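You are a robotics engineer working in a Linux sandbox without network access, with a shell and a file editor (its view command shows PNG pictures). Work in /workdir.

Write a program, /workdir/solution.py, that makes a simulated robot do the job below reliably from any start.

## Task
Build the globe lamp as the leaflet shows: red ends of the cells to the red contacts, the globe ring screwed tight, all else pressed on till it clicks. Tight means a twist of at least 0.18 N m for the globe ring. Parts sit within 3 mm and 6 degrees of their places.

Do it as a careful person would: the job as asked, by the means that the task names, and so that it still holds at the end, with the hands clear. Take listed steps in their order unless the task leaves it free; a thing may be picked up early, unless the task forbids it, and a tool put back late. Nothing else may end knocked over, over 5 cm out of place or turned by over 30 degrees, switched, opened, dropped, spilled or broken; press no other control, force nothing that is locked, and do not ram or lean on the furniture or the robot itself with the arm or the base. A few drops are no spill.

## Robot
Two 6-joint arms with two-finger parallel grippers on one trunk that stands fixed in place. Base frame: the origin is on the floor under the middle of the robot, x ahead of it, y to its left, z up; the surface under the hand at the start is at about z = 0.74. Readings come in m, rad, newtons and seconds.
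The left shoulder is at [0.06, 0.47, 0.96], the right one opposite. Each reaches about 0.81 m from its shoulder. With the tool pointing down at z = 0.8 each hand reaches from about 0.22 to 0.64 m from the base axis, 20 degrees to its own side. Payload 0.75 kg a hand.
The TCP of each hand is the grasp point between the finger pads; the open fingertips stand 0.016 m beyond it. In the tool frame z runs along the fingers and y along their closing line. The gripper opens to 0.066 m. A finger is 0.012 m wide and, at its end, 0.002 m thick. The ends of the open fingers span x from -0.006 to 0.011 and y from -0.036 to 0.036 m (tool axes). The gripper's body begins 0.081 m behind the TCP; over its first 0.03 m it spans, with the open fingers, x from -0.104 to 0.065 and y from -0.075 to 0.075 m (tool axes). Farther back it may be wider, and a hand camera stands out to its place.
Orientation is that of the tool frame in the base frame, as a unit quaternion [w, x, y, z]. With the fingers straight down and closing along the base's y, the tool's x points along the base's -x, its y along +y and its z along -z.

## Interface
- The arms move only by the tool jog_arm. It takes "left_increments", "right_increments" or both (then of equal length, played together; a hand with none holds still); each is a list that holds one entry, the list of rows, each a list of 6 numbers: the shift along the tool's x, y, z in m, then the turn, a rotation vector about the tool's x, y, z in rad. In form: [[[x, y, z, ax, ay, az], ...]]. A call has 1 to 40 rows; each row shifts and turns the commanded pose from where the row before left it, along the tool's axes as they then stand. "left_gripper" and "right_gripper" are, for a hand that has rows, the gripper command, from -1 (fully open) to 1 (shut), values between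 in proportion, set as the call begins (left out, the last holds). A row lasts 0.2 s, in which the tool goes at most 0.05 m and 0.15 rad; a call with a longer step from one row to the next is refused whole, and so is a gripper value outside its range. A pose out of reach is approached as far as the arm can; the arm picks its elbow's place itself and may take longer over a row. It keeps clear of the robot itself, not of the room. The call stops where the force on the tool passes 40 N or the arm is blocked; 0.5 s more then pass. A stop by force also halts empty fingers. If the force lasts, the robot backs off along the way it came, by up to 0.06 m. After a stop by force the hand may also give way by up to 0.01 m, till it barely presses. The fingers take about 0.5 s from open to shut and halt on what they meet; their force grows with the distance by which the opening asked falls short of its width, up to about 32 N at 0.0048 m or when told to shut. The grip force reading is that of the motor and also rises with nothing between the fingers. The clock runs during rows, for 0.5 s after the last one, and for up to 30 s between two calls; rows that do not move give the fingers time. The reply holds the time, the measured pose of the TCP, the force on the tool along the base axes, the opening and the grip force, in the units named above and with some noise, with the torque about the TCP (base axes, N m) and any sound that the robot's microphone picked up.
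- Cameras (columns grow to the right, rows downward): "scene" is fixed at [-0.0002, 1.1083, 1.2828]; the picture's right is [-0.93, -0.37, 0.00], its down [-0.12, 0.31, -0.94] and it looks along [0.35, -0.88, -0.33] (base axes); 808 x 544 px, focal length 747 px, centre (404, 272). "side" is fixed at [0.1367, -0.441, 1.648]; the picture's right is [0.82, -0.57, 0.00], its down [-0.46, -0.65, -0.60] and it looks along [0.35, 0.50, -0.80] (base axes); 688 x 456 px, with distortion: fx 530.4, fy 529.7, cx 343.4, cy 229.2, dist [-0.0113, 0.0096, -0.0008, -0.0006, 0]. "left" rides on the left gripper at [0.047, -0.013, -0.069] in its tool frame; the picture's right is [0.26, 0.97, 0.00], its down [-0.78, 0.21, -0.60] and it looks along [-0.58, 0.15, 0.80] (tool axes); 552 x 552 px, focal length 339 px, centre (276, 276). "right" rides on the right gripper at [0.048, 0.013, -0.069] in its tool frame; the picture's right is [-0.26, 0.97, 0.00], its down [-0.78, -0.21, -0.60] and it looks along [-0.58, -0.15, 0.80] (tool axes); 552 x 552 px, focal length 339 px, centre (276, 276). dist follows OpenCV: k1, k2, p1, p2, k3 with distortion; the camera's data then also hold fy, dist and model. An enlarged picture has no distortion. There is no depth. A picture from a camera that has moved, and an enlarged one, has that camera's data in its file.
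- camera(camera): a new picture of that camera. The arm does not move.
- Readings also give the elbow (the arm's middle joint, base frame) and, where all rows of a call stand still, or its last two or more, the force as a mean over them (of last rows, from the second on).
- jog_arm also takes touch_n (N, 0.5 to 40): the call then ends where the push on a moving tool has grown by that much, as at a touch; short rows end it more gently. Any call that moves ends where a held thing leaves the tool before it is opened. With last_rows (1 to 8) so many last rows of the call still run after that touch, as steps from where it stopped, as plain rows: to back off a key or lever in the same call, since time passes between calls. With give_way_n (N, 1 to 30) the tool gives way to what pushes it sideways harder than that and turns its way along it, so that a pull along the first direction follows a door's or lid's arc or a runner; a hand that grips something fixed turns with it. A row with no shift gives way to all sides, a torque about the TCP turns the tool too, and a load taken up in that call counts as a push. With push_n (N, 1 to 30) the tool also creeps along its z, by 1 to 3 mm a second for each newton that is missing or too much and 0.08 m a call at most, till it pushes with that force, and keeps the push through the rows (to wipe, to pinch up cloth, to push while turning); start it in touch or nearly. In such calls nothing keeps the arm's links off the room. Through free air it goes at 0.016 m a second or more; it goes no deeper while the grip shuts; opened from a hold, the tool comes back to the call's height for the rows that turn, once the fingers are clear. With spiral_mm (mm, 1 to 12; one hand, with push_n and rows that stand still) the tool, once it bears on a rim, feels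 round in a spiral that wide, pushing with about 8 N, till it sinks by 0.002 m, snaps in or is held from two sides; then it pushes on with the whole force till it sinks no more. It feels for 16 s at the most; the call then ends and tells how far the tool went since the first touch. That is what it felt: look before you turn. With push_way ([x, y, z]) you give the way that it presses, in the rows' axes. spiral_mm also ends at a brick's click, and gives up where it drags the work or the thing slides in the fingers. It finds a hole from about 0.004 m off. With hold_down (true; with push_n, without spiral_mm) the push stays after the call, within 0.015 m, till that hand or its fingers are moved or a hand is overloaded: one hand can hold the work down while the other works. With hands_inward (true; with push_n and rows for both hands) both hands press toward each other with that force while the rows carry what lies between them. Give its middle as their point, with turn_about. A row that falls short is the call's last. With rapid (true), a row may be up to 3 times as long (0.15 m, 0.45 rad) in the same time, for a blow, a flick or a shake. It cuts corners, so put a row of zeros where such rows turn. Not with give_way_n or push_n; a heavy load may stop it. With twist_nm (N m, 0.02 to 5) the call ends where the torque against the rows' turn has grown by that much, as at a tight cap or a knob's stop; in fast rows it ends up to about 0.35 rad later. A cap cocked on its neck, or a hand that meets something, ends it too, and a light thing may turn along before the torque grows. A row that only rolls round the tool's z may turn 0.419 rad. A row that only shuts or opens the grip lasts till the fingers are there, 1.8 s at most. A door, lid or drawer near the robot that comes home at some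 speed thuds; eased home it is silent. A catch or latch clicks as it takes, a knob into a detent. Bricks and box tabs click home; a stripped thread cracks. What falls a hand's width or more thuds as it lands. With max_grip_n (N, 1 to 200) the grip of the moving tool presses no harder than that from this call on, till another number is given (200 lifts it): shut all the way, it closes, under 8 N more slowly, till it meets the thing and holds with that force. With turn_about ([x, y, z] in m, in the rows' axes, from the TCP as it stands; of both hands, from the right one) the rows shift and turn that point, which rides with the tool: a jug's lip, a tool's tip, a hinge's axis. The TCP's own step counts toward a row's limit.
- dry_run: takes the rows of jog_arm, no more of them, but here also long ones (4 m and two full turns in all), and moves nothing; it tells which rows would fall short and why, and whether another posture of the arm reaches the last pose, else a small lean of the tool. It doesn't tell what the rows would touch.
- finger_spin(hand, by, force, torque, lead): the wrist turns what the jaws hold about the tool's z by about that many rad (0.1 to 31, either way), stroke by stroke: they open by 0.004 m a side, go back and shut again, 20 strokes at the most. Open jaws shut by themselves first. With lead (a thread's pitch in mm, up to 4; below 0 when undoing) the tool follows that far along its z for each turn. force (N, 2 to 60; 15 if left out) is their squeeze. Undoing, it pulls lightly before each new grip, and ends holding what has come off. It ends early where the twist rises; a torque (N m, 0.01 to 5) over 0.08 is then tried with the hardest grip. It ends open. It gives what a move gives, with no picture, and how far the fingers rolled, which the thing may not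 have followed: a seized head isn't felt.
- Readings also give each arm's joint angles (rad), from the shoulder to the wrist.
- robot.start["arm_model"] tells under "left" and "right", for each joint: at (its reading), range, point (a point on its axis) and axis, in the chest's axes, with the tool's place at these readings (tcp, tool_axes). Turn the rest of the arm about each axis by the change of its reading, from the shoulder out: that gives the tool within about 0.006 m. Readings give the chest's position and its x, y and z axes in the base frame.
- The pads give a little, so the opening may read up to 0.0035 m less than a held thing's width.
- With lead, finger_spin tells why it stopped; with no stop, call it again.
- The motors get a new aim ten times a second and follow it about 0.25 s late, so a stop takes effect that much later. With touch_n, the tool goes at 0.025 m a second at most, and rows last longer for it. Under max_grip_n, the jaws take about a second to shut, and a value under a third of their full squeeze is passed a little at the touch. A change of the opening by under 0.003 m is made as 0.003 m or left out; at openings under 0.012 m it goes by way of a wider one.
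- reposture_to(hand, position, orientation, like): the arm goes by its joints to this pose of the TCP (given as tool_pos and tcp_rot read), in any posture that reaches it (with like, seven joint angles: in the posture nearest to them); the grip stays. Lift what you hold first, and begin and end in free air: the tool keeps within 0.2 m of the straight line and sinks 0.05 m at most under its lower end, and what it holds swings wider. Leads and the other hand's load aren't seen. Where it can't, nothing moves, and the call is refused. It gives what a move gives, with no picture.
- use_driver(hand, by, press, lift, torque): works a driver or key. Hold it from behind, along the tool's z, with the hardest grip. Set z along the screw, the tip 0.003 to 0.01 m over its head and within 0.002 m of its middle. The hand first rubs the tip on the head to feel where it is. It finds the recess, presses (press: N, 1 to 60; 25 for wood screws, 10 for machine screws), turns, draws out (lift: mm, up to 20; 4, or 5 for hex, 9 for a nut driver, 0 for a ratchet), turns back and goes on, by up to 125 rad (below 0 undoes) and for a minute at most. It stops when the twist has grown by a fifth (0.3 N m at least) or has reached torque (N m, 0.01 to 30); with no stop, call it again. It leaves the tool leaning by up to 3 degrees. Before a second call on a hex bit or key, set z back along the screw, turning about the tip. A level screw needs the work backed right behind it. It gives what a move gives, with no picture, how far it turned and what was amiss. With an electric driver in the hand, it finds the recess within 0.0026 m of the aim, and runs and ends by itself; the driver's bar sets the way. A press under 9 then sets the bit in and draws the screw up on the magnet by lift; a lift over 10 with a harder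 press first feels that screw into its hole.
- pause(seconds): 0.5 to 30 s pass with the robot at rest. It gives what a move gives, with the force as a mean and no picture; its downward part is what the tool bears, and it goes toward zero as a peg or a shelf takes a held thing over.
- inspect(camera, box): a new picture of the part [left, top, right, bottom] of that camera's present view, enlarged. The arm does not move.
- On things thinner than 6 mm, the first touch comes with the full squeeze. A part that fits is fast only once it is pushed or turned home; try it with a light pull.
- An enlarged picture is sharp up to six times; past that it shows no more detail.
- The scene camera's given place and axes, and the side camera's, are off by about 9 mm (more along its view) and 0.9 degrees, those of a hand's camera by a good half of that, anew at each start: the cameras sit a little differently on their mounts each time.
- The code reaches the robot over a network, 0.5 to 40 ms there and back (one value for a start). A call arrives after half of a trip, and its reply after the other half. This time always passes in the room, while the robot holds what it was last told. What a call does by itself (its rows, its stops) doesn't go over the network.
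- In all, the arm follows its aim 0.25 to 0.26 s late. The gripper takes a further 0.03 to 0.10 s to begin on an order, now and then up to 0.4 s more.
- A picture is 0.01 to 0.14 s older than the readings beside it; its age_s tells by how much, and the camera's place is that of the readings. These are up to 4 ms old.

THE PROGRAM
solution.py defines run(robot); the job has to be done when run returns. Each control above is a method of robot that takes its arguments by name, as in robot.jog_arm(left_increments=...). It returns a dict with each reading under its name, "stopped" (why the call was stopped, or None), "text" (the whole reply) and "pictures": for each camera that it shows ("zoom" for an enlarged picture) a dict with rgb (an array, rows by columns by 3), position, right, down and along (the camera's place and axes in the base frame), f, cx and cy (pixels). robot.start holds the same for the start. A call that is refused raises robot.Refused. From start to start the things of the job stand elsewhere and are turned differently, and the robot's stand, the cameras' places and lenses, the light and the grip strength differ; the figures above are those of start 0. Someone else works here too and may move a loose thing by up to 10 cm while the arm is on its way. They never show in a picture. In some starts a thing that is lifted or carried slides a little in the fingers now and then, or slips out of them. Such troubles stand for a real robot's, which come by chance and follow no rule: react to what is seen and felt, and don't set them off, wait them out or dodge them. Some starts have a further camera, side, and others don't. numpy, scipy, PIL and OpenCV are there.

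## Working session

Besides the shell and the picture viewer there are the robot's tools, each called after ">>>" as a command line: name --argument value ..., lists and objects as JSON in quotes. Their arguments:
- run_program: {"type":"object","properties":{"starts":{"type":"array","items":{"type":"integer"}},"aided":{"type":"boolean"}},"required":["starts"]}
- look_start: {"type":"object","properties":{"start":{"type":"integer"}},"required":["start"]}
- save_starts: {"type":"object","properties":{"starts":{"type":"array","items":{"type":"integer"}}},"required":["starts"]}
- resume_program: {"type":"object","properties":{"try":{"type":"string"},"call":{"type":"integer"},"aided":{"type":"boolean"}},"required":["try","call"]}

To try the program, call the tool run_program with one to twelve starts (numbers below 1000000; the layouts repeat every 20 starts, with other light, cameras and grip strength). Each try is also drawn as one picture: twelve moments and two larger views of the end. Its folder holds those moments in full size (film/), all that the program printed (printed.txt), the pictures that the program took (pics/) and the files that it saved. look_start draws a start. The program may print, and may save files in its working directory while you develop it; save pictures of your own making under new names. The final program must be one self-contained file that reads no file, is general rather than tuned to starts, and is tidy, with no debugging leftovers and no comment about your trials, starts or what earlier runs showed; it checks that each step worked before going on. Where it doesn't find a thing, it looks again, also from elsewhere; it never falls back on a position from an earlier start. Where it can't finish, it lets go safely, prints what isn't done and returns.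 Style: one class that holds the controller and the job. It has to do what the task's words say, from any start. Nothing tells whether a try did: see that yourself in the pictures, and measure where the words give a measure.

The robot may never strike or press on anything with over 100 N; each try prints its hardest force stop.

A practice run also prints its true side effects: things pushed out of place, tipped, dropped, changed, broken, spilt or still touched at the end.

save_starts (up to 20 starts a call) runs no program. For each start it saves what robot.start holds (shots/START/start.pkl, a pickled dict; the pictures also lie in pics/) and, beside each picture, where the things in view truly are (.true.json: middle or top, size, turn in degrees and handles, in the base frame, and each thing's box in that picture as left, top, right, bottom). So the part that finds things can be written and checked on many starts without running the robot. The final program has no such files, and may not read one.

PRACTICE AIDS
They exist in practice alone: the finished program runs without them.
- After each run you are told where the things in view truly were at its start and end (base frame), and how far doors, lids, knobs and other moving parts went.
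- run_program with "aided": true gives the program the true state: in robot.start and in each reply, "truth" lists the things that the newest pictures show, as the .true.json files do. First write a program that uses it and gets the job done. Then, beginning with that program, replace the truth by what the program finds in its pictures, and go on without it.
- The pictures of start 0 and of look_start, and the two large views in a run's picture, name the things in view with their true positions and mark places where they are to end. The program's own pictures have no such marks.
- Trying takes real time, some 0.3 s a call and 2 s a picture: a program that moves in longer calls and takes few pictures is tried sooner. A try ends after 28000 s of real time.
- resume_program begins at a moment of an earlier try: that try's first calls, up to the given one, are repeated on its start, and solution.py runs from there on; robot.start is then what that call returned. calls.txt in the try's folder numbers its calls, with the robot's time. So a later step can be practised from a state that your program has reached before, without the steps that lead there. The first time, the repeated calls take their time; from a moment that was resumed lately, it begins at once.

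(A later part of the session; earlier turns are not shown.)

```bash
cd /workdir && cat src/a_geom.py src/b_calib.py
```

```text
"""Builds the globe lamp with two arms, guided by the hand cameras."""
from types import SimpleNamespace

import cv2
import numpy as np
from scipy.spatial import ConvexHull
from scipy.spatial.transform import Rotation

MM = 0.001
TABLE = 0.74
X, Y, Z = np.eye(3)
JOINTS = [0, 1, 3, 4, 5, 6]
ARM_LENGTH, ELBOW_OFFSET = 0.606, 0.196


# ---------------------------------------------------------------- poses

def unit(v):
    return v / (np.linalg.norm(v, axis=-1, keepdims=True) + 1e-12)


def rot(vector):
    return Rotation.from_rotvec(vector).as_matrix()


def rotvec(matrix):
    return Rotation.from_matrix(matrix[:3, :3]).as_rotvec()


def pose(position=(0, 0, 0), turn=(0, 0, 0)):
    """A 4 x 4 pose from a position and a rotation vector or matrix."""
    T = np.eye(4)
    T[:3, 3] = position
    T[:3, :3] = rot(turn) if np.ndim(turn) == 1 else Rotation.from_matrix(turn).as_matrix()
    return T


def inv(T):
    return np.linalg.inv(T)


def apply(T, points):
    return np.asarray(points) @ T[:3, :3].T + T[:3, 3]


def nudged(T, twist):
    """T shifted by twist[:3] and turned about its own origin by twist[3:], in base axes."""
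    return pose(T[:3, 3] + twist[:3], rot(twist[3:]) @ T[:3, :3])


def gap(A, B):
    """The twist that takes B to A."""
    return np.r_[A[:3, 3] - B[:3, 3], rotvec(A[:3, :3] @ B[:3, :3].T)]


def raised(T, height):
    return pose(Z * height) @ T


def heading(T):
    return np.arctan2(T[1, 0], T[0, 0])


def flat(x, y, yaw=0.0, z=TABLE):
    return pose((x, y, z), Z * yaw)


def downward(position, yaw, lean=0.0, towards=0.0):
    """A tool pose whose camera looks along yaw and whose fingers lean towards a direction."""
    leaning = rot(lean * np.array([np.sin(towards), -np.cos(towards), 0]))
    return pose(position, leaning @ rot(Z * yaw) @ np.diag([-1.0, 1, -1]))


def angle_about(axis, a, b):
    return np.arctan2((np.cross(a, b) * axis).sum(-1), (a * b).sum(-1))


def wrap(angle):
    return (angle + np.pi) % (2 * np.pi) - np.pi


def cauchy(error, scale):
    return 1 / (1 + (error / scale) ** 2)


# ---------------------------------------------------------------- arm kinematics
# An arm's errors: mount shift (3), mount tilt (2), joint offsets (6), sag of four joints (4),
# camera shift (3) and camera turn (3).

ERROR_SPREAD = np.r_[0.004, 0.004, 0.008, [0.008] * 2, [0.012] * 3, [0.06] * 3, [0.003] * 4,
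                     [0.006] * 3, [0.007] * 3]


def chain(arm, q):
    """The nominal tool pose at joint angles q, with each joint's axis and a point on it."""
    turns = Rotation.from_rotvec(arm.axes * (q - arm.at)[:, None]).as_matrix()
    R, t = np.eye(3), np.zeros(3)
    axes, points = np.empty((6, 3)), np.empty((6, 3))
    for i in range(6):
        axes[i], points[i] = R @ arm.axes[i], R @ arm.points[i] + t
        R = R @ turns[i]
        t = points[i] - R @ arm.points[i]
    T = np.eye(4)
    T[:3, :3], T[:3, 3] = R, t
    return T @ arm.tool_at, axes, points


def twists(axes, points, at):
    """How a frame at the given place moves for a turn about each axis (one column each)."""
    return np.vstack([np.cross(axes, at - points).T, axes.T])


def weight_torques(T, axes, points):
    """Rough torques of the arm's own weight on its second to fifth joint."""
    masses = np.array([(points[1] + points[2]) / 2, (points[2] + points[4]) / 2, (points[4] + T[:3, 3]) / 2])
    levers = [(masses[first:] - points[j]).sum(0) for j, first in ((1, 0), (2, 1), (3, 2), (4, 2))]
    return (axes[1:5] * np.cross(levers, -7.5 * Z)).sum(1)


def true_chain(arm, q):
    """As chain, but where the arm really is when its joints read q."""
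    e = arm.errors
    sag = np.r_[0, e[11:15] * weight_torques(*chain(arm, q)), 0]
    T, axes, points = chain(arm, q + e[5:11] + sag)
    mount = pose(arm.shoulder + e[:3], np.r_[e[3:5], 0]) @ pose(-arm.shoulder)
    return mount @ T, axes @ mount[:3, :3].T, apply(mount, points)


def camera_mount(arm):
    return nudged(arm.mount, arm.errors[15:])


def camera_model(arm, q):
    """The hand camera's true pose at q and its derivative by the arm's errors."""
    T, axes, points = true_chain(arm, q)
    C = T @ camera_mount(arm)
    joints = twists(axes, points, C[:3, 3])
    return C, np.hstack([np.eye(6, 3), twists(np.eye(2, 3), arm.shoulder, C[:3, 3]), joints,
                         joints[:, 1:5] * weight_torques(T, axes, points), np.kron(np.eye(2), T[:3, :3])])


def solve_joints(arm, T, q, model=true_chain):
    """Joint angles near q that put the tool at T, or None."""
    q = np.array(q, float)
    for _ in range(40):
        now, axes, points = model(arm, q)
        error = gap(T, now)
        if np.abs(error).max() < 2e-6:
            return q
        J = twists(axes, points, now[:3, 3])
        step = np.linalg.solve(J.T @ J + 1e-7 * np.eye(6), J.T @ error)
        q += step / max(1, np.abs(step).max() / 0.4)
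    return None


def postures(arm, tools):
    """The elbow-up joint angles for a stack of tool poses, and each wrist's distance from the shoulder."""
    along = tools[..., :3, 2]
    wrist = tools[..., :3, 3] - arm.hand_length * along - arm.shoulder
    reach, out = np.linalg.norm(wrist, axis=-1), unit(wrist * (1, 1, 0))
    half_bend = np.arccos(np.minimum(reach / ARM_LENGTH, 1))
    slope = np.arccos(wrist[..., 2] / reach) + half_bend
    forearm = np.sin(slope)[..., None] * out + np.cos(slope)[..., None] * Z
    hinge = unit(np.cross(forearm, along))
    q = np.stack([-arm.side * np.arctan2(out[..., 1], out[..., 0]), slope - 2 * half_bend - ELBOW_OFFSET,
                  2 * half_bend + ELBOW_OFFSET, arm.side * angle_about(-forearm, np.cross(Z, out), hinge),
                  angle_about(hinge, forearm, along), arm.side * angle_about(-along, hinge, tools[..., :3, 1])], -1)
    return q - arm.errors[5:11], reach


def within_limits(arm, q, reach, spare):
    """Whether postures keep some room (1 for plans, 0 for moves) to the joints' limits and to full stretch."""
    low, high = np.maximum(arm.range[:, 0], (-2, -2, 0, -1.7, 0.15, -4)), np.minimum(arm.range[:, 1], (2, 2, 4, 1.7, 4, 4))
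    room = 0.05 + 0.17 * spare
    return ((q > low + room) & (q < high - room)).all(-1) & (reach > 0.17 + 0.03 * spare) & (reach < 0.602 - 0.02 * spare)


def joints_for(arm, T):
    """The joint angles that put the tool at T, or None where it is out of reach."""
    q, reach = postures(arm, T)
    return solve_joints(arm, T, q) if within_limits(arm, q, reach, 0) else None


# ---------------------------------------------------------------- pictures
# A view holds a picture (rgb), its intrinsics (K), its camera pose (C), its arm and that arm's joints.

MAP_CORNER, MAP_STEP, MAP_SHAPE = np.array([0.1, -0.75]), 1.0 * MM, (800, 1500)


def project(view, points):
    """Pixels and depths of points of the base frame."""
    local = (np.asarray(points) - view.C[:3, 3]) @ view.C[:3, :3]
    depth = local[..., 2]
    return local[..., :2] / np.maximum(depth, 1e-3)[..., None] * view.K[0, 0] + view.K[:2, 2], depth


def rays(view, pixels):
    local = (np.asarray(pixels, float) - view.K[:2, 2]) / view.K[0, 0]
    return local @ view.C[:3, :2].T + view.C[:3, 2]


def on_plane(view, pixels, z=TABLE):
    d = rays(view, pixels)
    return view.C[:3, 3] + d * (z - view.C[2, 3]) / d[..., 2:]


def map_points(step=1, z=TABLE):
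    rows, cols = np.mgrid[:MAP_SHAPE[0]:step, :MAP_SHAPE[1]:step] * MAP_STEP
    return np.dstack([rows + MAP_CORNER[0], cols + MAP_CORNER[1], np.full(rows.shape, z)])


def map_to_picture(view, z=TABLE, step=1):
    """The homography from a map of the plane at height z (rows along x) to a view's picture."""
    x, y, height = np.r_[MAP_CORNER, z] - view.C[:3, 3]
    s = MAP_STEP * step
    return view.K @ view.C[:3, :3].T @ np.array([[0, s, x], [s, 0, y], [0, 0, height]])


def to_map(view, image, z=TABLE, step=1):
    """An image of the view's size as seen from straight above on the plane at height z."""
    H = map_to_picture(view, z, step)
    shape = (MAP_SHAPE[0] // step, MAP_SHAPE[1] // step)
    out = cv2.warpPerspective(image, H, shape[::-1], flags=cv2.INTER_LINEAR | cv2.WARP_INVERSE_MAP)
    out[H[2, 0] * np.arange(shape[1]) + H[2, 1] * np.arange(shape[0])[:, None] + H[2, 2] < 0.02] = 0
    return out


def steep(view, limit):
    """Which pixels look down within a limit (the cosine to the vertical)."""
    rows, cols = np.indices(view.rgb.shape[:2])
    return unit(rays(view, np.dstack([cols, rows])))[..., 2] < -limit


def table_colour(views):
    """The commonest lit colour straight under the cameras."""
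    seen = np.vstack([v.rgb[:140:4, ::4].reshape(-1, 3) for v in views]).astype(float)
    return np.median(seen[seen.max(1) > 60], axis=0)


def table_mask(view, colour):
    ratio = np.log((cv2.GaussianBlur(view.rgb, (0, 0), 1.5) + 4.0) / (colour + 4))
    like = (np.ptp(ratio, axis=2) < 0.3) & (np.abs(ratio.mean(2)) < 0.8)
    closed = cv2.morphologyEx(like.astype(np.uint8), cv2.MORPH_CLOSE, np.ones((9, 9), np.uint8))
    return cv2.erode(closed, np.ones((7, 7), np.uint8)) & steep(view, 0.43)


def grain(view, mask):
    """The table's grain on the map, and where it is valid."""
    valid = (to_map(view, mask.astype(np.float32)) > 0.99).astype(np.float32)
    grey = to_map(view, np.log(cv2.GaussianBlur(view.rgb.sum(2, dtype=np.float32), (0, 0), 0.7) + 30)) * valid
    fine, coarse = (cv2.GaussianBlur(grey, (0, 0), s) / (cv2.GaussianBlur(valid, (0, 0), s) + 1e-6) for s in (0.9, 8))
    return np.clip(128 + 950 * (fine - coarse) * valid, 0, 255).astype(np.uint8), valid.astype(np.uint8)


def map_pixels(view, spots):
    return cv2.perspectiveTransform(np.asarray(spots, float)[None], map_to_picture(view))[0]


def rough_matches(views, grains):
    """Pixel pairs of the same spots of the table, for camera poses that are still degrees off."""
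    sift, matcher, found, pairs = cv2.SIFT_create(1200, contrastThreshold=0.02), cv2.BFMatcher(), [], []
    for image, valid in grains:
        keys = {k.pt: cv2.KeyPoint(*k.pt, k.size, 0, k.response, k.octave)
                for k in sift.detect(image, cv2.erode(valid, np.ones((11, 11), np.uint8)))}
        keys, descriptors = sift.compute(image, list(keys.values()))
        found.append((np.array([k.pt for k in keys]), descriptors))
    for i, (a, first) in enumerate(found):
        for j, (b, second) in enumerate(found[:i]):
            if min(len(a), len(b)) < 20:
                continue
            good = np.array([(m.queryIdx, m.trainIdx) for m, other in matcher.knnMatch(first, second, 2)
                             if m.distance < 0.8 * other.distance
                             and np.abs(a[m.queryIdx] - b[m.trainIdx]).max() * MAP_STEP < 0.1])
            if len(good) >= 12:
                _, agree = cv2.findHomography(a[good[:, 0]], b[good[:, 1]], cv2.RANSAC, 1.5)
                good = good[agree[:, 0] > 0]
            if len(good) >= 12:
                pairs.append((i, j, map_pixels(views[i], a[good[:, 0]]), map_pixels(views[j], b[good[:, 1]])))
    return pairs


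def fine_matches(views, grains):
    """Many exact pixel pairs, for camera poses that are nearly right."""
    inner = [cv2.erode(valid, np.ones((31, 31), np.uint8))[::16, ::16] > 0 for _, valid in grains]
    pairs = []
    for i in range(len(views)):
        for j in range(i):
            a = np.argwhere(inner[i] & inner[j])[:, ::-1].astype(np.float32) * 16
            if len(a) < 6:
                continue
            b, ok, error = cv2.calcOpticalFlowPyrLK(grains[i][0], grains[j][0], a, None, winSize=(29, 29), maxLevel=0)
            good = (ok[:, 0] > 0) & (np.abs(a - b).max(1) < 4) & (error[:, 0] <= np.percentile(error, 85))
            if good.sum() >= 5:
                pairs.append((i, j, map_pixels(views[i], a[good]), map_pixels(views[j], b[good])))
    return pairs


def ground_shift(view, pixels):
    """Where pixels lie on the table, and how that moves with the camera."""
    points = on_plane(view, pixels)
    d = points - view.C[:3, 3]
    slide = np.concatenate([np.broadcast_to(np.eye(2), (len(d), 2, 2)), -d[:, :2, None] / d[:, 2:, None]], 2)
    return points[:, :2], np.concatenate([slide, np.cross(d[:, None], slide)], 2)


def adjust(arms, views, pairs, scales):
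    """Finds the arms' errors and the views' poses that make the matches agree; gives the median miss."""
    count, size = 6 * len(views), len(ERROR_SPREAD)
    own = {arm.name: count + size * k + np.arange(size) for k, arm in enumerate(arms)}
    stray = 1 / np.repeat([0.3 * MM, 0.0012], 3)
    misses = [np.array([np.inf])]
    for scale in scales:
        H, g, misses = np.zeros((count + size * len(arms),) * 2), np.zeros(count + size * len(arms)), misses[:1]

        def add(index, J, residual):
            H[np.ix_(index, index)] += J.T @ J
            g[index] += J.T @ residual

        for i, j, a, b in pairs:
            (first, Ja), (second, Jb) = ground_shift(views[i], a), ground_shift(views[j], b)
            residual, J = first - second, np.concatenate([Ja, -Jb], 2)
            heights = views[i].C[2, 3] + views[j].C[2, 3] - 2 * TABLE
            J[:, :, [2, 8]] -= residual[:, :, None] / heights
            misses.append(np.linalg.norm(residual, axis=1))
            spread = scale * heights / 0.5
            weight = np.sqrt(cauchy(misses[-1], spread)) / (2 * spread)
            add(np.r_[6 * i:6 * i + 6, 6 * j:6 * j + 6], (J * weight[:, None, None]).reshape(-1, 12),
                (residual * weight[:, None]).ravel())
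        for i, view in enumerate(views):
            C, J = camera_model(view.arm, view.q)
            add(np.r_[6 * i:6 * i + 6, own[view.arm.name]], np.hstack([np.eye(6), -J]) * stray[:, None],
                gap(view.C, C) * stray)
        for arm in arms:
            add(own[arm.name], np.diag(1 / ERROR_SPREAD), arm.errors / ERROR_SPREAD)
        step = -np.linalg.solve(H, g)
        for i, view in enumerate(views):
            view.C = nudged(view.C, step[6 * i:6 * i + 6])
        for arm in arms:
            arm.errors = arm.errors + step[own[arm.name]]
    return np.median(np.concatenate(misses))


def calibrate(arms, views):
    """Learns the arms' errors from the table's grain; gives the median miss of the matches."""
    colour = table_colour(views)
    masks = [table_mask(view, colour) for view in views]
    for match, scales in ((rough_matches, np.geomspace(30, 0.6, 10)), (fine_matches, np.geomspace(1, 0.35, 5))):
        pairs = match(views, [grain(view, mask) for view, mask in zip(views, masks)])
        miss = adjust(arms, views, pairs, scales * MM)
    return miss
```

```bash
cd /workdir && cat src/c_mesh.py src/d_parts.py src/e_plan.py
```

```text
# ---------------------------------------------------------------- shapes (sizes in mm)

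WOOD, YELLOW, BLACK, WHITE, BLUE, RED, GREEN, PALE_WOOD, STEEL, FINGER = range(10)
PALETTE = np.array([(115, 70, 45), (185, 135, 10), (36, 33, 31), (165, 160, 162), (35, 75, 130), (145, 20, 25),
                    (30, 72, 30), (140, 90, 52), (80, 72, 65), (24, 22, 22)], np.float32)


def lathe(profile, sides=40):
    """A solid of revolution about z; profile rows (radius, z, colour) run anticlockwise round its section."""
    profile = np.array(profile, float)
    angle = np.arange(sides) * 2 * np.pi / sides
    points = np.dstack([np.outer(profile[:, 0], np.cos(angle)), np.outer(profile[:, 0], np.sin(angle)),
                        np.outer(profile[:, 1], np.ones(sides))]).reshape(-1, 3)
    a = np.arange(len(points))
    b = a - a % sides + (a + 1) % sides
    c, d = (a + sides) % len(points), (b + sides) % len(points)
    return points, np.vstack([np.c_[a, b, d], np.c_[a, d, c]]), np.tile(np.repeat(profile[:, 2], sides), 2)


def hull(points, colour):
    solid = ConvexHull(points)
    faces, corners = solid.simplices.copy(), solid.points[solid.simplices]
    inward = (np.cross(corners[:, 1] - corners[:, 0], corners[:, 2] - corners[:, 0]) * solid.equations[:, :3]).sum(1) < 0
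    faces[inward] = faces[inward, ::-1]
    return solid.points, faces, np.full(len(faces), colour)


def block(centre, size, colour, radius=0.0):
    """A box whose edges are rounded by the radius."""
    signs = np.array([(x, y, z) for x in (-1, 1) for y in (-1, 1) for z in (-1, 1)])
    bulge = unit(np.abs(signs[1:] + 1)) * radius if radius else np.zeros((1, 3))
    return hull((signs[:, None] * (np.array(size) / 2 - radius + bulge)).reshape(-1, 3) + centre, colour)


def moved(solid, T):
    return (apply(T, solid[0]),) + solid[1:]


def shape(*solids):
    """A mesh in metres, with each edge's two ends and two faces."""
    offsets = np.cumsum([0] + [len(solid[0]) for solid in solids])
    points = np.vstack([solid[0] for solid in solids]) * MM
    faces = np.vstack([solid[1] + offset for solid, offset in zip(solids, offsets)])
    ends = np.sort(np.dstack([faces, np.roll(faces, 1, 1)]).reshape(-1, 2), axis=1)
    order = np.lexsort(ends.T).reshape(-1, 2)
    return SimpleNamespace(points=points, faces=faces, colours=np.concatenate([s[2] for s in solids]).astype(int),
                           ends=ends[order[:, 0]], sides=order // 3)


def finger_solids(side):
    blade = [(-2, 0, 15.6), (9, 0, 15.6), (-2, 2.2, 15.6), (9, 2.2, 15.6), (-17, 4, -27), (-17, 14, -27),
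             (21, 5, -39), (22.5, 25, -39)]
    root = [(-17, 4, -27), (-17, 14, -27), (-37, 9, -81), (-37, 42, -81), (21, 5, -37), (22, 30, -37),
            (28, 5, -46), (28, 42, -46), (32, 9, -81), (32, 42, -81)]
    return [hull(np.array(points) * (1, side, 1), FINGER) for points in (blade, root)]


FINGERS = {side: shape(*finger_solids(side)) for side in (1, -1)}


# ---------------------------------------------------------------- fitting shapes to pictures
# A scene is a list of (shape, pose).

def tones(rgb):
    """Two colour ratios and a brightness, on a log scale."""
    r, g, b = np.moveaxis(np.log(np.asarray(rgb, np.float32) + 14), -1, 0)
    return np.stack([r - g, 0.7 * (g - b), 0.2 * (r + g + b)], -1)


def tints(rgb):
    """Two colour differences and a brightness; unlike the tones, they leave blurred edges in place."""
    return np.asarray(rgb, np.float32) @ np.float32([(1, 0, 0.2), (-1, 0.7, 0.2), (0, -0.7, 0.2)])


TONES = tones(PALETTE)


def fingers_of(view):
    tool = view.C @ inv(camera_mount(view.arm))
    return [(FINGERS[side], tool @ pose(Y * side * view.opening / 2)) for side in (1, -1)]


def drawn(view, mesh, T):
    """A shape's pixels and depths, and which of its faces look at the camera."""
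    pixels, depth = project(view, apply(T, mesh.points))
    a, b, c = pixels[mesh.faces].transpose(1, 0, 2)
    area = (b - a)[:, 0] * (c - a)[:, 1] - (b - a)[:, 1] * (c - a)[:, 0]
    return pixels, depth, area < -1e-6


def silhouette(view, scene):
    mask = np.zeros(view.rgb.shape[:2], np.uint8)
    for mesh, T in scene:
        pixels, depth, front = drawn(view, mesh, T)
        for face in mesh.faces[front & (depth[mesh.faces].max(1) > 0.002)]:
            cv2.fillConvexPoly(mask, np.round(pixels[face]).astype(np.int32), 1)
    return mask


def first_hits(view, scene, spots):
    """The colour and depth that the scene shows at each pixel; the table lies behind it all."""
    colours, nearness = np.full(len(spots), WOOD), np.full(len(spots), 1e-3)
    spots = np.c_[spots, np.ones(len(spots))]
    for mesh, T in scene:
        pixels, depth, front = drawn(view, mesh, T)
        corners = pixels[mesh.faces]
        front &= (depth[mesh.faces].min(1) > 0.002) & (corners.max(1) > spots[:, :2].min(0)).all(1)
        front &= (corners.min(1) < spots[:, :2].max(0)).all(1)
        if front.any():
            share = spots @ inv(np.dstack([corners[front], np.ones((front.sum(), 3))]))
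            near = (share / depth[mesh.faces[front]][:, None]).sum(2) * (share.min(2) > -1e-6)
            closer = near.max(0) > nearness
            colours[closer] = mesh.colours[front][near.argmax(0)][closer]
            nearness = np.maximum(nearness, near.max(0))
    return colours, 1 / nearness


def outline(view, mesh, T, others, count=260):
    """Points on a shape's visible colour edges, with their normals in the picture and the colours on both sides."""
    pixels, depth, front = drawn(view, mesh, T)
    facing, colours = front[mesh.sides], mesh.colours[mesh.sides]
    edges = mesh.ends[(facing[:, 0] != facing[:, 1]) | (facing[:, 0] & (colours[:, 0] != colours[:, 1]))]
    edges = edges[depth[edges].min(1) > 0.015]
    along = pixels[edges[:, 1]] - pixels[edges[:, 0]]
    length = np.r_[0, np.cumsum(np.linalg.norm(along, axis=1) + 1e-9)]
    index = np.interp(np.arange(0.5, length[-1], max(2.5, length[-1] / count / 2)), length, np.arange(len(length)))
    part, index = (index % 1)[:, None], index.astype(int)
    points = mesh.points[edges[index, 0]] * (1 - part) + mesh.points[edges[index, 1]] * part
    normals = unit(along[index])[:, ::-1] * (1, -1)
    spots, depth = project(view, apply(T, points))
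    keep = (spots > 4).all(1) & (spots < np.array(view.rgb.shape[1::-1]) - 5).all(1)
    points, normals, spots, depth = points[keep], normals[keep], spots[keep], depth[keep]
    if not len(points):
        return points, normals, points
    probes = np.vstack([spots + shift * normals for shift in (-1.6, 0, 1.6)])
    colours, nearest = (x.reshape(3, -1) for x in first_hits(view, [(mesh, T)] + list(others), probes))
    keep = (nearest[1] > depth - 1.5 * MM) & (np.linalg.norm(TONES[colours[2]] - TONES[colours[0]], axis=1) > 0.1)
    keep &= view.free[spots[:, 1].astype(int), spots[:, 0].astype(int)]
    return points[keep], normals[keep], colours[::2, keep]


def edge_strengths(image, spots, normals, steps, offsets):
    """How much of the expected colour step the picture shows at each offset along each normal."""
    total = 0
    for sideways in (-1, 0, 1):
        line = (spots + sideways * normals[:, ::-1] * (1, -1))[:, None] + normals[:, None] * offsets[:, None]
        after, before = (cv2.remap(image, (line + s * normals[:, None]).astype(np.float32), None,
                                   cv2.INTER_LINEAR, borderMode=cv2.BORDER_REPLICATE) for s in (1, -1))
        total = total + ((after - before) * steps[:, None]).sum(2) / 3
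    return np.maximum(total / (steps ** 2).sum(1)[:, None], 0)


def edge_terms(view, T, contour, blur):
    """For each outline point the way to the picture's edge (px), its weight, and its derivative by T."""
    points, normals, (behind, ahead) = contour
    image, palette = (view.tones, TONES) if blur > 2 else (view.tints, tints(PALETTE))
    world = apply(T, points)
    spots, depth = project(view, world)
    offsets = np.arange(-3 * blur - 2, 3 * blur + 2.1, 0.5)
    strength = edge_strengths(image, spots, normals, palette[ahead] - palette[behind], offsets)
    before, middle, after = strength[:, :-2], strength[:, 1:-1], strength[:, 2:]
    peak = offsets[1:-1] + 0.25 * (before - after) / np.minimum(before - 2 * middle + after, -1e-6)
    vote = ((middle > before) & (middle >= after)) * np.minimum(middle / 0.35, 1) ** 2 * middle ** 0.5
    vote = vote * np.exp(-0.5 * (peak / blur) ** 2)
    slope = normals @ view.C[:3, :2].T * view.K[0, 0] - ((spots - view.K[:2, 2]) * normals).sum(1)[:, None] * view.C[:3, 2]
    slope /= depth[:, None]
    return ((vote * peak).sum(1) / (vote.sum(1) + 1e-9), vote.sum(1) / (vote.sum(1) + 0.08),
            np.c_[slope, np.cross(world - T[:3, 3], slope)])


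def fit(views, mesh, T, spread, others=(), search=6 * MM):
    """Moves a shape from pose T onto its edges in the views. The spread says how far it may go, as a
    6 x 6 factor of the covariance of its twist. Gives the pose and the share of the outline that was found."""
    guess, prior = T, inv(spread @ spread.T)
    sizes = [view.K[0, 0] / max(project(view, T[:3, 3])[1], 0.07) for view in views]
    found = np.zeros(0)
    for blur in np.geomspace(search, 0.2 * MM, 5):
        contours = [outline(view, mesh, T, others) for view in views]
        for _ in range(4):
            H, g, found = prior.copy(), prior @ gap(guess, T), np.zeros(0)
            for view, contour, size in zip(views, contours, sizes):
                if len(contour[0]) >= 10:
                    pixels = max(blur * size, 0.9)
                    way, weight, J = edge_terms(view, T, contour, pixels)
                    found = np.r_[found, weight > 0.5]
                    weight = weight * min(1, 60 / len(way)) / pixels ** 2
                    H, g = H + (J.T * weight) @ J, g + (J.T * weight) @ way
            T = nudged(T, np.linalg.solve(H, g))
    return T, found.mean() if len(found) >= 25 else 0.0


def free_to(shift, turn, axes=np.eye(3)):
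    """A spread for fit: shifts (mm) along and turns (degrees) about the given axes."""
    return np.kron(np.eye(2), axes) * np.r_[np.ones(3) * shift * MM, np.radians(np.ones(3) * turn)]


def prepare(view):
    """Adds a view's colour tones, balanced on the table's colour, and where the fingers leave it free."""
    balanced = cv2.GaussianBlur(view.rgb, (0, 0), 0.6) * (PALETTE[WOOD] / view.arm.table_colour)
    view.tones, view.tints = tones(balanced), tints(balanced)
    view.free = cv2.dilate(silhouette(view, fingers_of(view)), np.ones((9, 9), np.uint8)) == 0
    return view


# ---------------------------------------------------------------- the lamp's parts (sizes in mm)
# Each part stands on its frame's origin; the cells' z runs to their red end, the base's x to its red contacts.

def base_solids():
    neck = pose((-50, 0, 0))
    solids = [block((0, 0, 12), (180, 82.5, 24), YELLOW, 4.5),
              moved(lathe([(22, 24, YELLOW), (24, 24, YELLOW), (24, 42, YELLOW), (22, 42, YELLOW)]), neck),
              moved(lathe([(5, 24, BLACK), (11.5, 24, BLACK), (11.5, 30, BLACK), (5, 30, BLACK)], 24), neck)]
    for y in (-17, 17):
        solids += [block((38, y, 25.15), (59.6, 9.3, 2.3), BLACK)]
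        solids += [block((38 + x, y, 32), (2.2, 13.2, 16), colour) for x, colour in ((35, RED), (-35, BLACK))]
        solids += [block((38 + x, y + side, 30), (5, 1.7, 12), BLACK) for x in (-22, 22) for side in (-10.8, 10.8)]
    return solids


def hat_solids():
    wire = 1.6 * np.array([(np.cos(a), np.sin(a)) for a in np.arange(6) * np.pi / 3])
    hoops = [np.c_[(9.2 + wire[:, 0]) * np.cos(a), wire[:, 1], 17.7 + (12.4 + wire[:, 0]) * np.sin(a)]
             for a in np.linspace(0, np.pi, 7)]
    cap = lathe([(0, 0, YELLOW), (27, 0, YELLOW), (27, 11.3, YELLOW), (8, 18.6, YELLOW), (0, 18.6, YELLOW)])
    return [cap] + [hull(np.vstack(pair), STEEL) for pair in zip(hoops, hoops[1:])]


SHAPES = {
    "base": shape(*base_solids()),
    "cell": shape(lathe([(0, -32.5, BLUE), (9.05, -32.5, BLUE), (9.05, 18.7, RED), (9.05, 31, RED), (3.7, 31, STEEL),
                         (3.7, 32.4, STEEL), (0, 32.4, STEEL)], 24)),
    "cover": shape(block((0, 0, 13.15), (81.2, 66.8, 26.3), BLACK, 0.8), block((0, 0, 30.8), (40, 13, 17), BLACK, 2.5)),
    "stick": shape(lathe([(0, -4.6, STEEL), (3.3, -4.6, STEEL), (4.3, -1.6, STEEL), (4.3, 0, GREEN), (16.45, 0, GREEN),
                          (16.45, 3.3, GREEN), (8.6, 3.3, WHITE), (8.6, 44.6, WHITE), (6.6, 46.6, WHITE),
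                          (0, 46.6, WHITE)], 28)),
    "globe": shape(lathe([(r, z, WHITE) for r, z in ((18.3, 0), (19.7, 0), (21.1, 4.9), (24.6, 4.9), (24.6, 8.3),
                                                     (21.1, 8.3), (21.1, 78), (20.1, 80), (18.3, 80))])),
    "ring": shape(lathe([(r, z, BLACK) for r, z in ((26.2, 0), (29.2, 0), (29.2, 16.5), (28.2, 17.5), (21.6, 17.5),
                                                    (21.6, 12.5), (26.2, 12.5))])),
    "hat": shape(*hat_solids()),
}


# ---------------------------------------------------------------- room for the hand, and ways to grip

PAD = np.array([3.6, 0, 11]) * MM
FULL_OPENING = 66 * MM
# Where each part is held (mm, in its frame), and how wide it is there.
HOLDS = {"base": ((-50, 0, 34), 48), "cell": ((0, 0, 0), 18), "cover": ((0, 0, 33), 13), "stick": ((0, 0, 27), 17),
         "globe": ((0, 0, 17), 42), "ring": ((0, 0, 8), 58), "hat": ((0, 0, 7), 54)}
GRID_CORNER, GRID_STEP, GRID_SHAPE = np.array([-0.1, -0.9]), 2 * MM, (600, 900)
STAND = (shape(block((0, 0, 48), (410, 1600, 96), BLACK)), flat(0, 0))


def lattice(*ranges):
    return np.stack(np.meshgrid(*(np.linspace(*r) for r in ranges)), -1).reshape(-1, len(ranges))


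def finger_points():
    z = np.array([15.6, 9, 2, -6, -16, -27, -39, -58, -81])
    backs, fronts, outsides = (np.interp(-z, (-15.6, 27, 81), row) for row in ((-2, -17, -37), (9, 20, 32), (2.2, 20, 42)))
    return np.vstack([lattice((back, front, 3), (0, outside, 2), (depth, depth, 1))
                      for back, front, outside, depth in zip(backs, fronts, outsides, z)]) * MM


FINGER_POINTS = finger_points()
BODY_POINTS = np.vstack([lattice((-40, 40, 4), (-75, 75, 7), (-111, -81, 2)), lattice((42, 66, 2), (-24, 24, 3), (-85, -62, 2)),
                         lattice((-112, -64, 3), (-25, 25, 3), (-140, -98, 2)),
                         lattice((-40, 40, 2), (-40, 40, 3), (-240, -150, 3))]) * MM


def cells_of(points):
    cells = np.round((np.asarray(points)[..., :2] - GRID_CORNER) / GRID_STEP).astype(int)
    return tuple(np.clip(cells[..., k], 0, GRID_SHAPE[k] - 1) for k in (0, 1))


def relief(scene):
    """The height of the scene over the table, on a grid."""
    heights = np.full(GRID_SHAPE, TABLE, np.float32)
    faces = np.vstack([apply(T, mesh.points)[mesh.faces] for mesh, T in scene])
    faces = faces[np.cross(faces[:, 1] - faces[:, 0], faces[:, 2] - faces[:, 0])[:, 2] > 1e-9]
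    faces = faces[np.argsort(faces[..., 2].max(1))]
    for corners, top in zip(np.dstack(cells_of(faces)[::-1]).astype(np.int32), faces[..., 2].max(1)):
        cv2.fillConvexPoly(heights, corners, float(top))
    return heights


def widened(heights, margin):
    size = 2 * round(margin / GRID_STEP) + 1
    return cv2.dilate(heights, cv2.getStructuringElement(cv2.MORPH_ELLIPSE, (size, size)))


def headroom(heights, poses, points):
    """How far the points stay above a relief, for each of the poses."""
    world = points @ np.swapaxes(poses[..., :3, :3], -1, -2) + poses[..., None, :3, 3]
    return (world[..., 2] - heights[cells_of(world)]).min(-1)


def fingers_at(opening):
    return np.vstack([(FINGER_POINTS + Y * opening / 2) * (1, side, 1) for side in (1, -1)])


def lean_of(tools):
    return np.arccos(np.clip(-tools[..., 2, 2], -1, 1))


def strain(arm, tools):
    """What it costs an arm to work at each tool pose; infinite where it can't."""
    q, reach = postures(arm, tools)
    cost = (np.maximum(reach - 0.51, 0) / 0.085) ** 2 + 0.5 * (lean_of(tools) / 0.6) ** 2 + 0.02 * q[..., 5] ** 2
    return np.where(within_limits(arm, q, reach, 1), cost, np.inf)


def lying(T):
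    return abs(T[2, 2]) < 0.6


def grasps(kind, T):
    """Tool poses that would hold a part at pose T, and its width between the fingers for each."""
    point, width = HOLDS[kind]
    leans, rolls = np.radians(np.arange(-56, 57, 8)), [0]
    if lying(T):
        yaws, rolls = np.arctan2(T[1, 2], T[0, 2]) + np.array([0, np.pi]), np.radians([0, -12, 12, -24, 24])
    else:
        yaws = heading(T) + np.arange(0, 2 * np.pi, np.pi / (2 if kind == "cover" else 12))
    yaw, lean, roll = np.array(np.meshgrid(yaws, leans, rolls)).reshape(3, -1)
    tools = np.tile(np.eye(4), (len(yaw), 1, 1))
    tools[:, :3, :3] = Rotation.from_euler("ZXY", np.c_[yaw, roll, np.pi - lean]).as_matrix()
    rise = 0 if lying(T) else np.outer(np.abs(np.sin(lean)), 2.5 * MM * Z)
    tools[:, :3, 3] = apply(T, np.array(point) * MM) + rise - tools[:, :3, :3] @ PAD
    lengthwise = (kind == "cover") & (np.abs(tools[:, :3, 1] @ T[:3, 0]) > 0.5)
    return tools, np.where(lengthwise, 40, width) * MM


def spins(count):
    return np.array([pose(turn=Z * 2 * np.pi * k / count) for k in range(count)])
```

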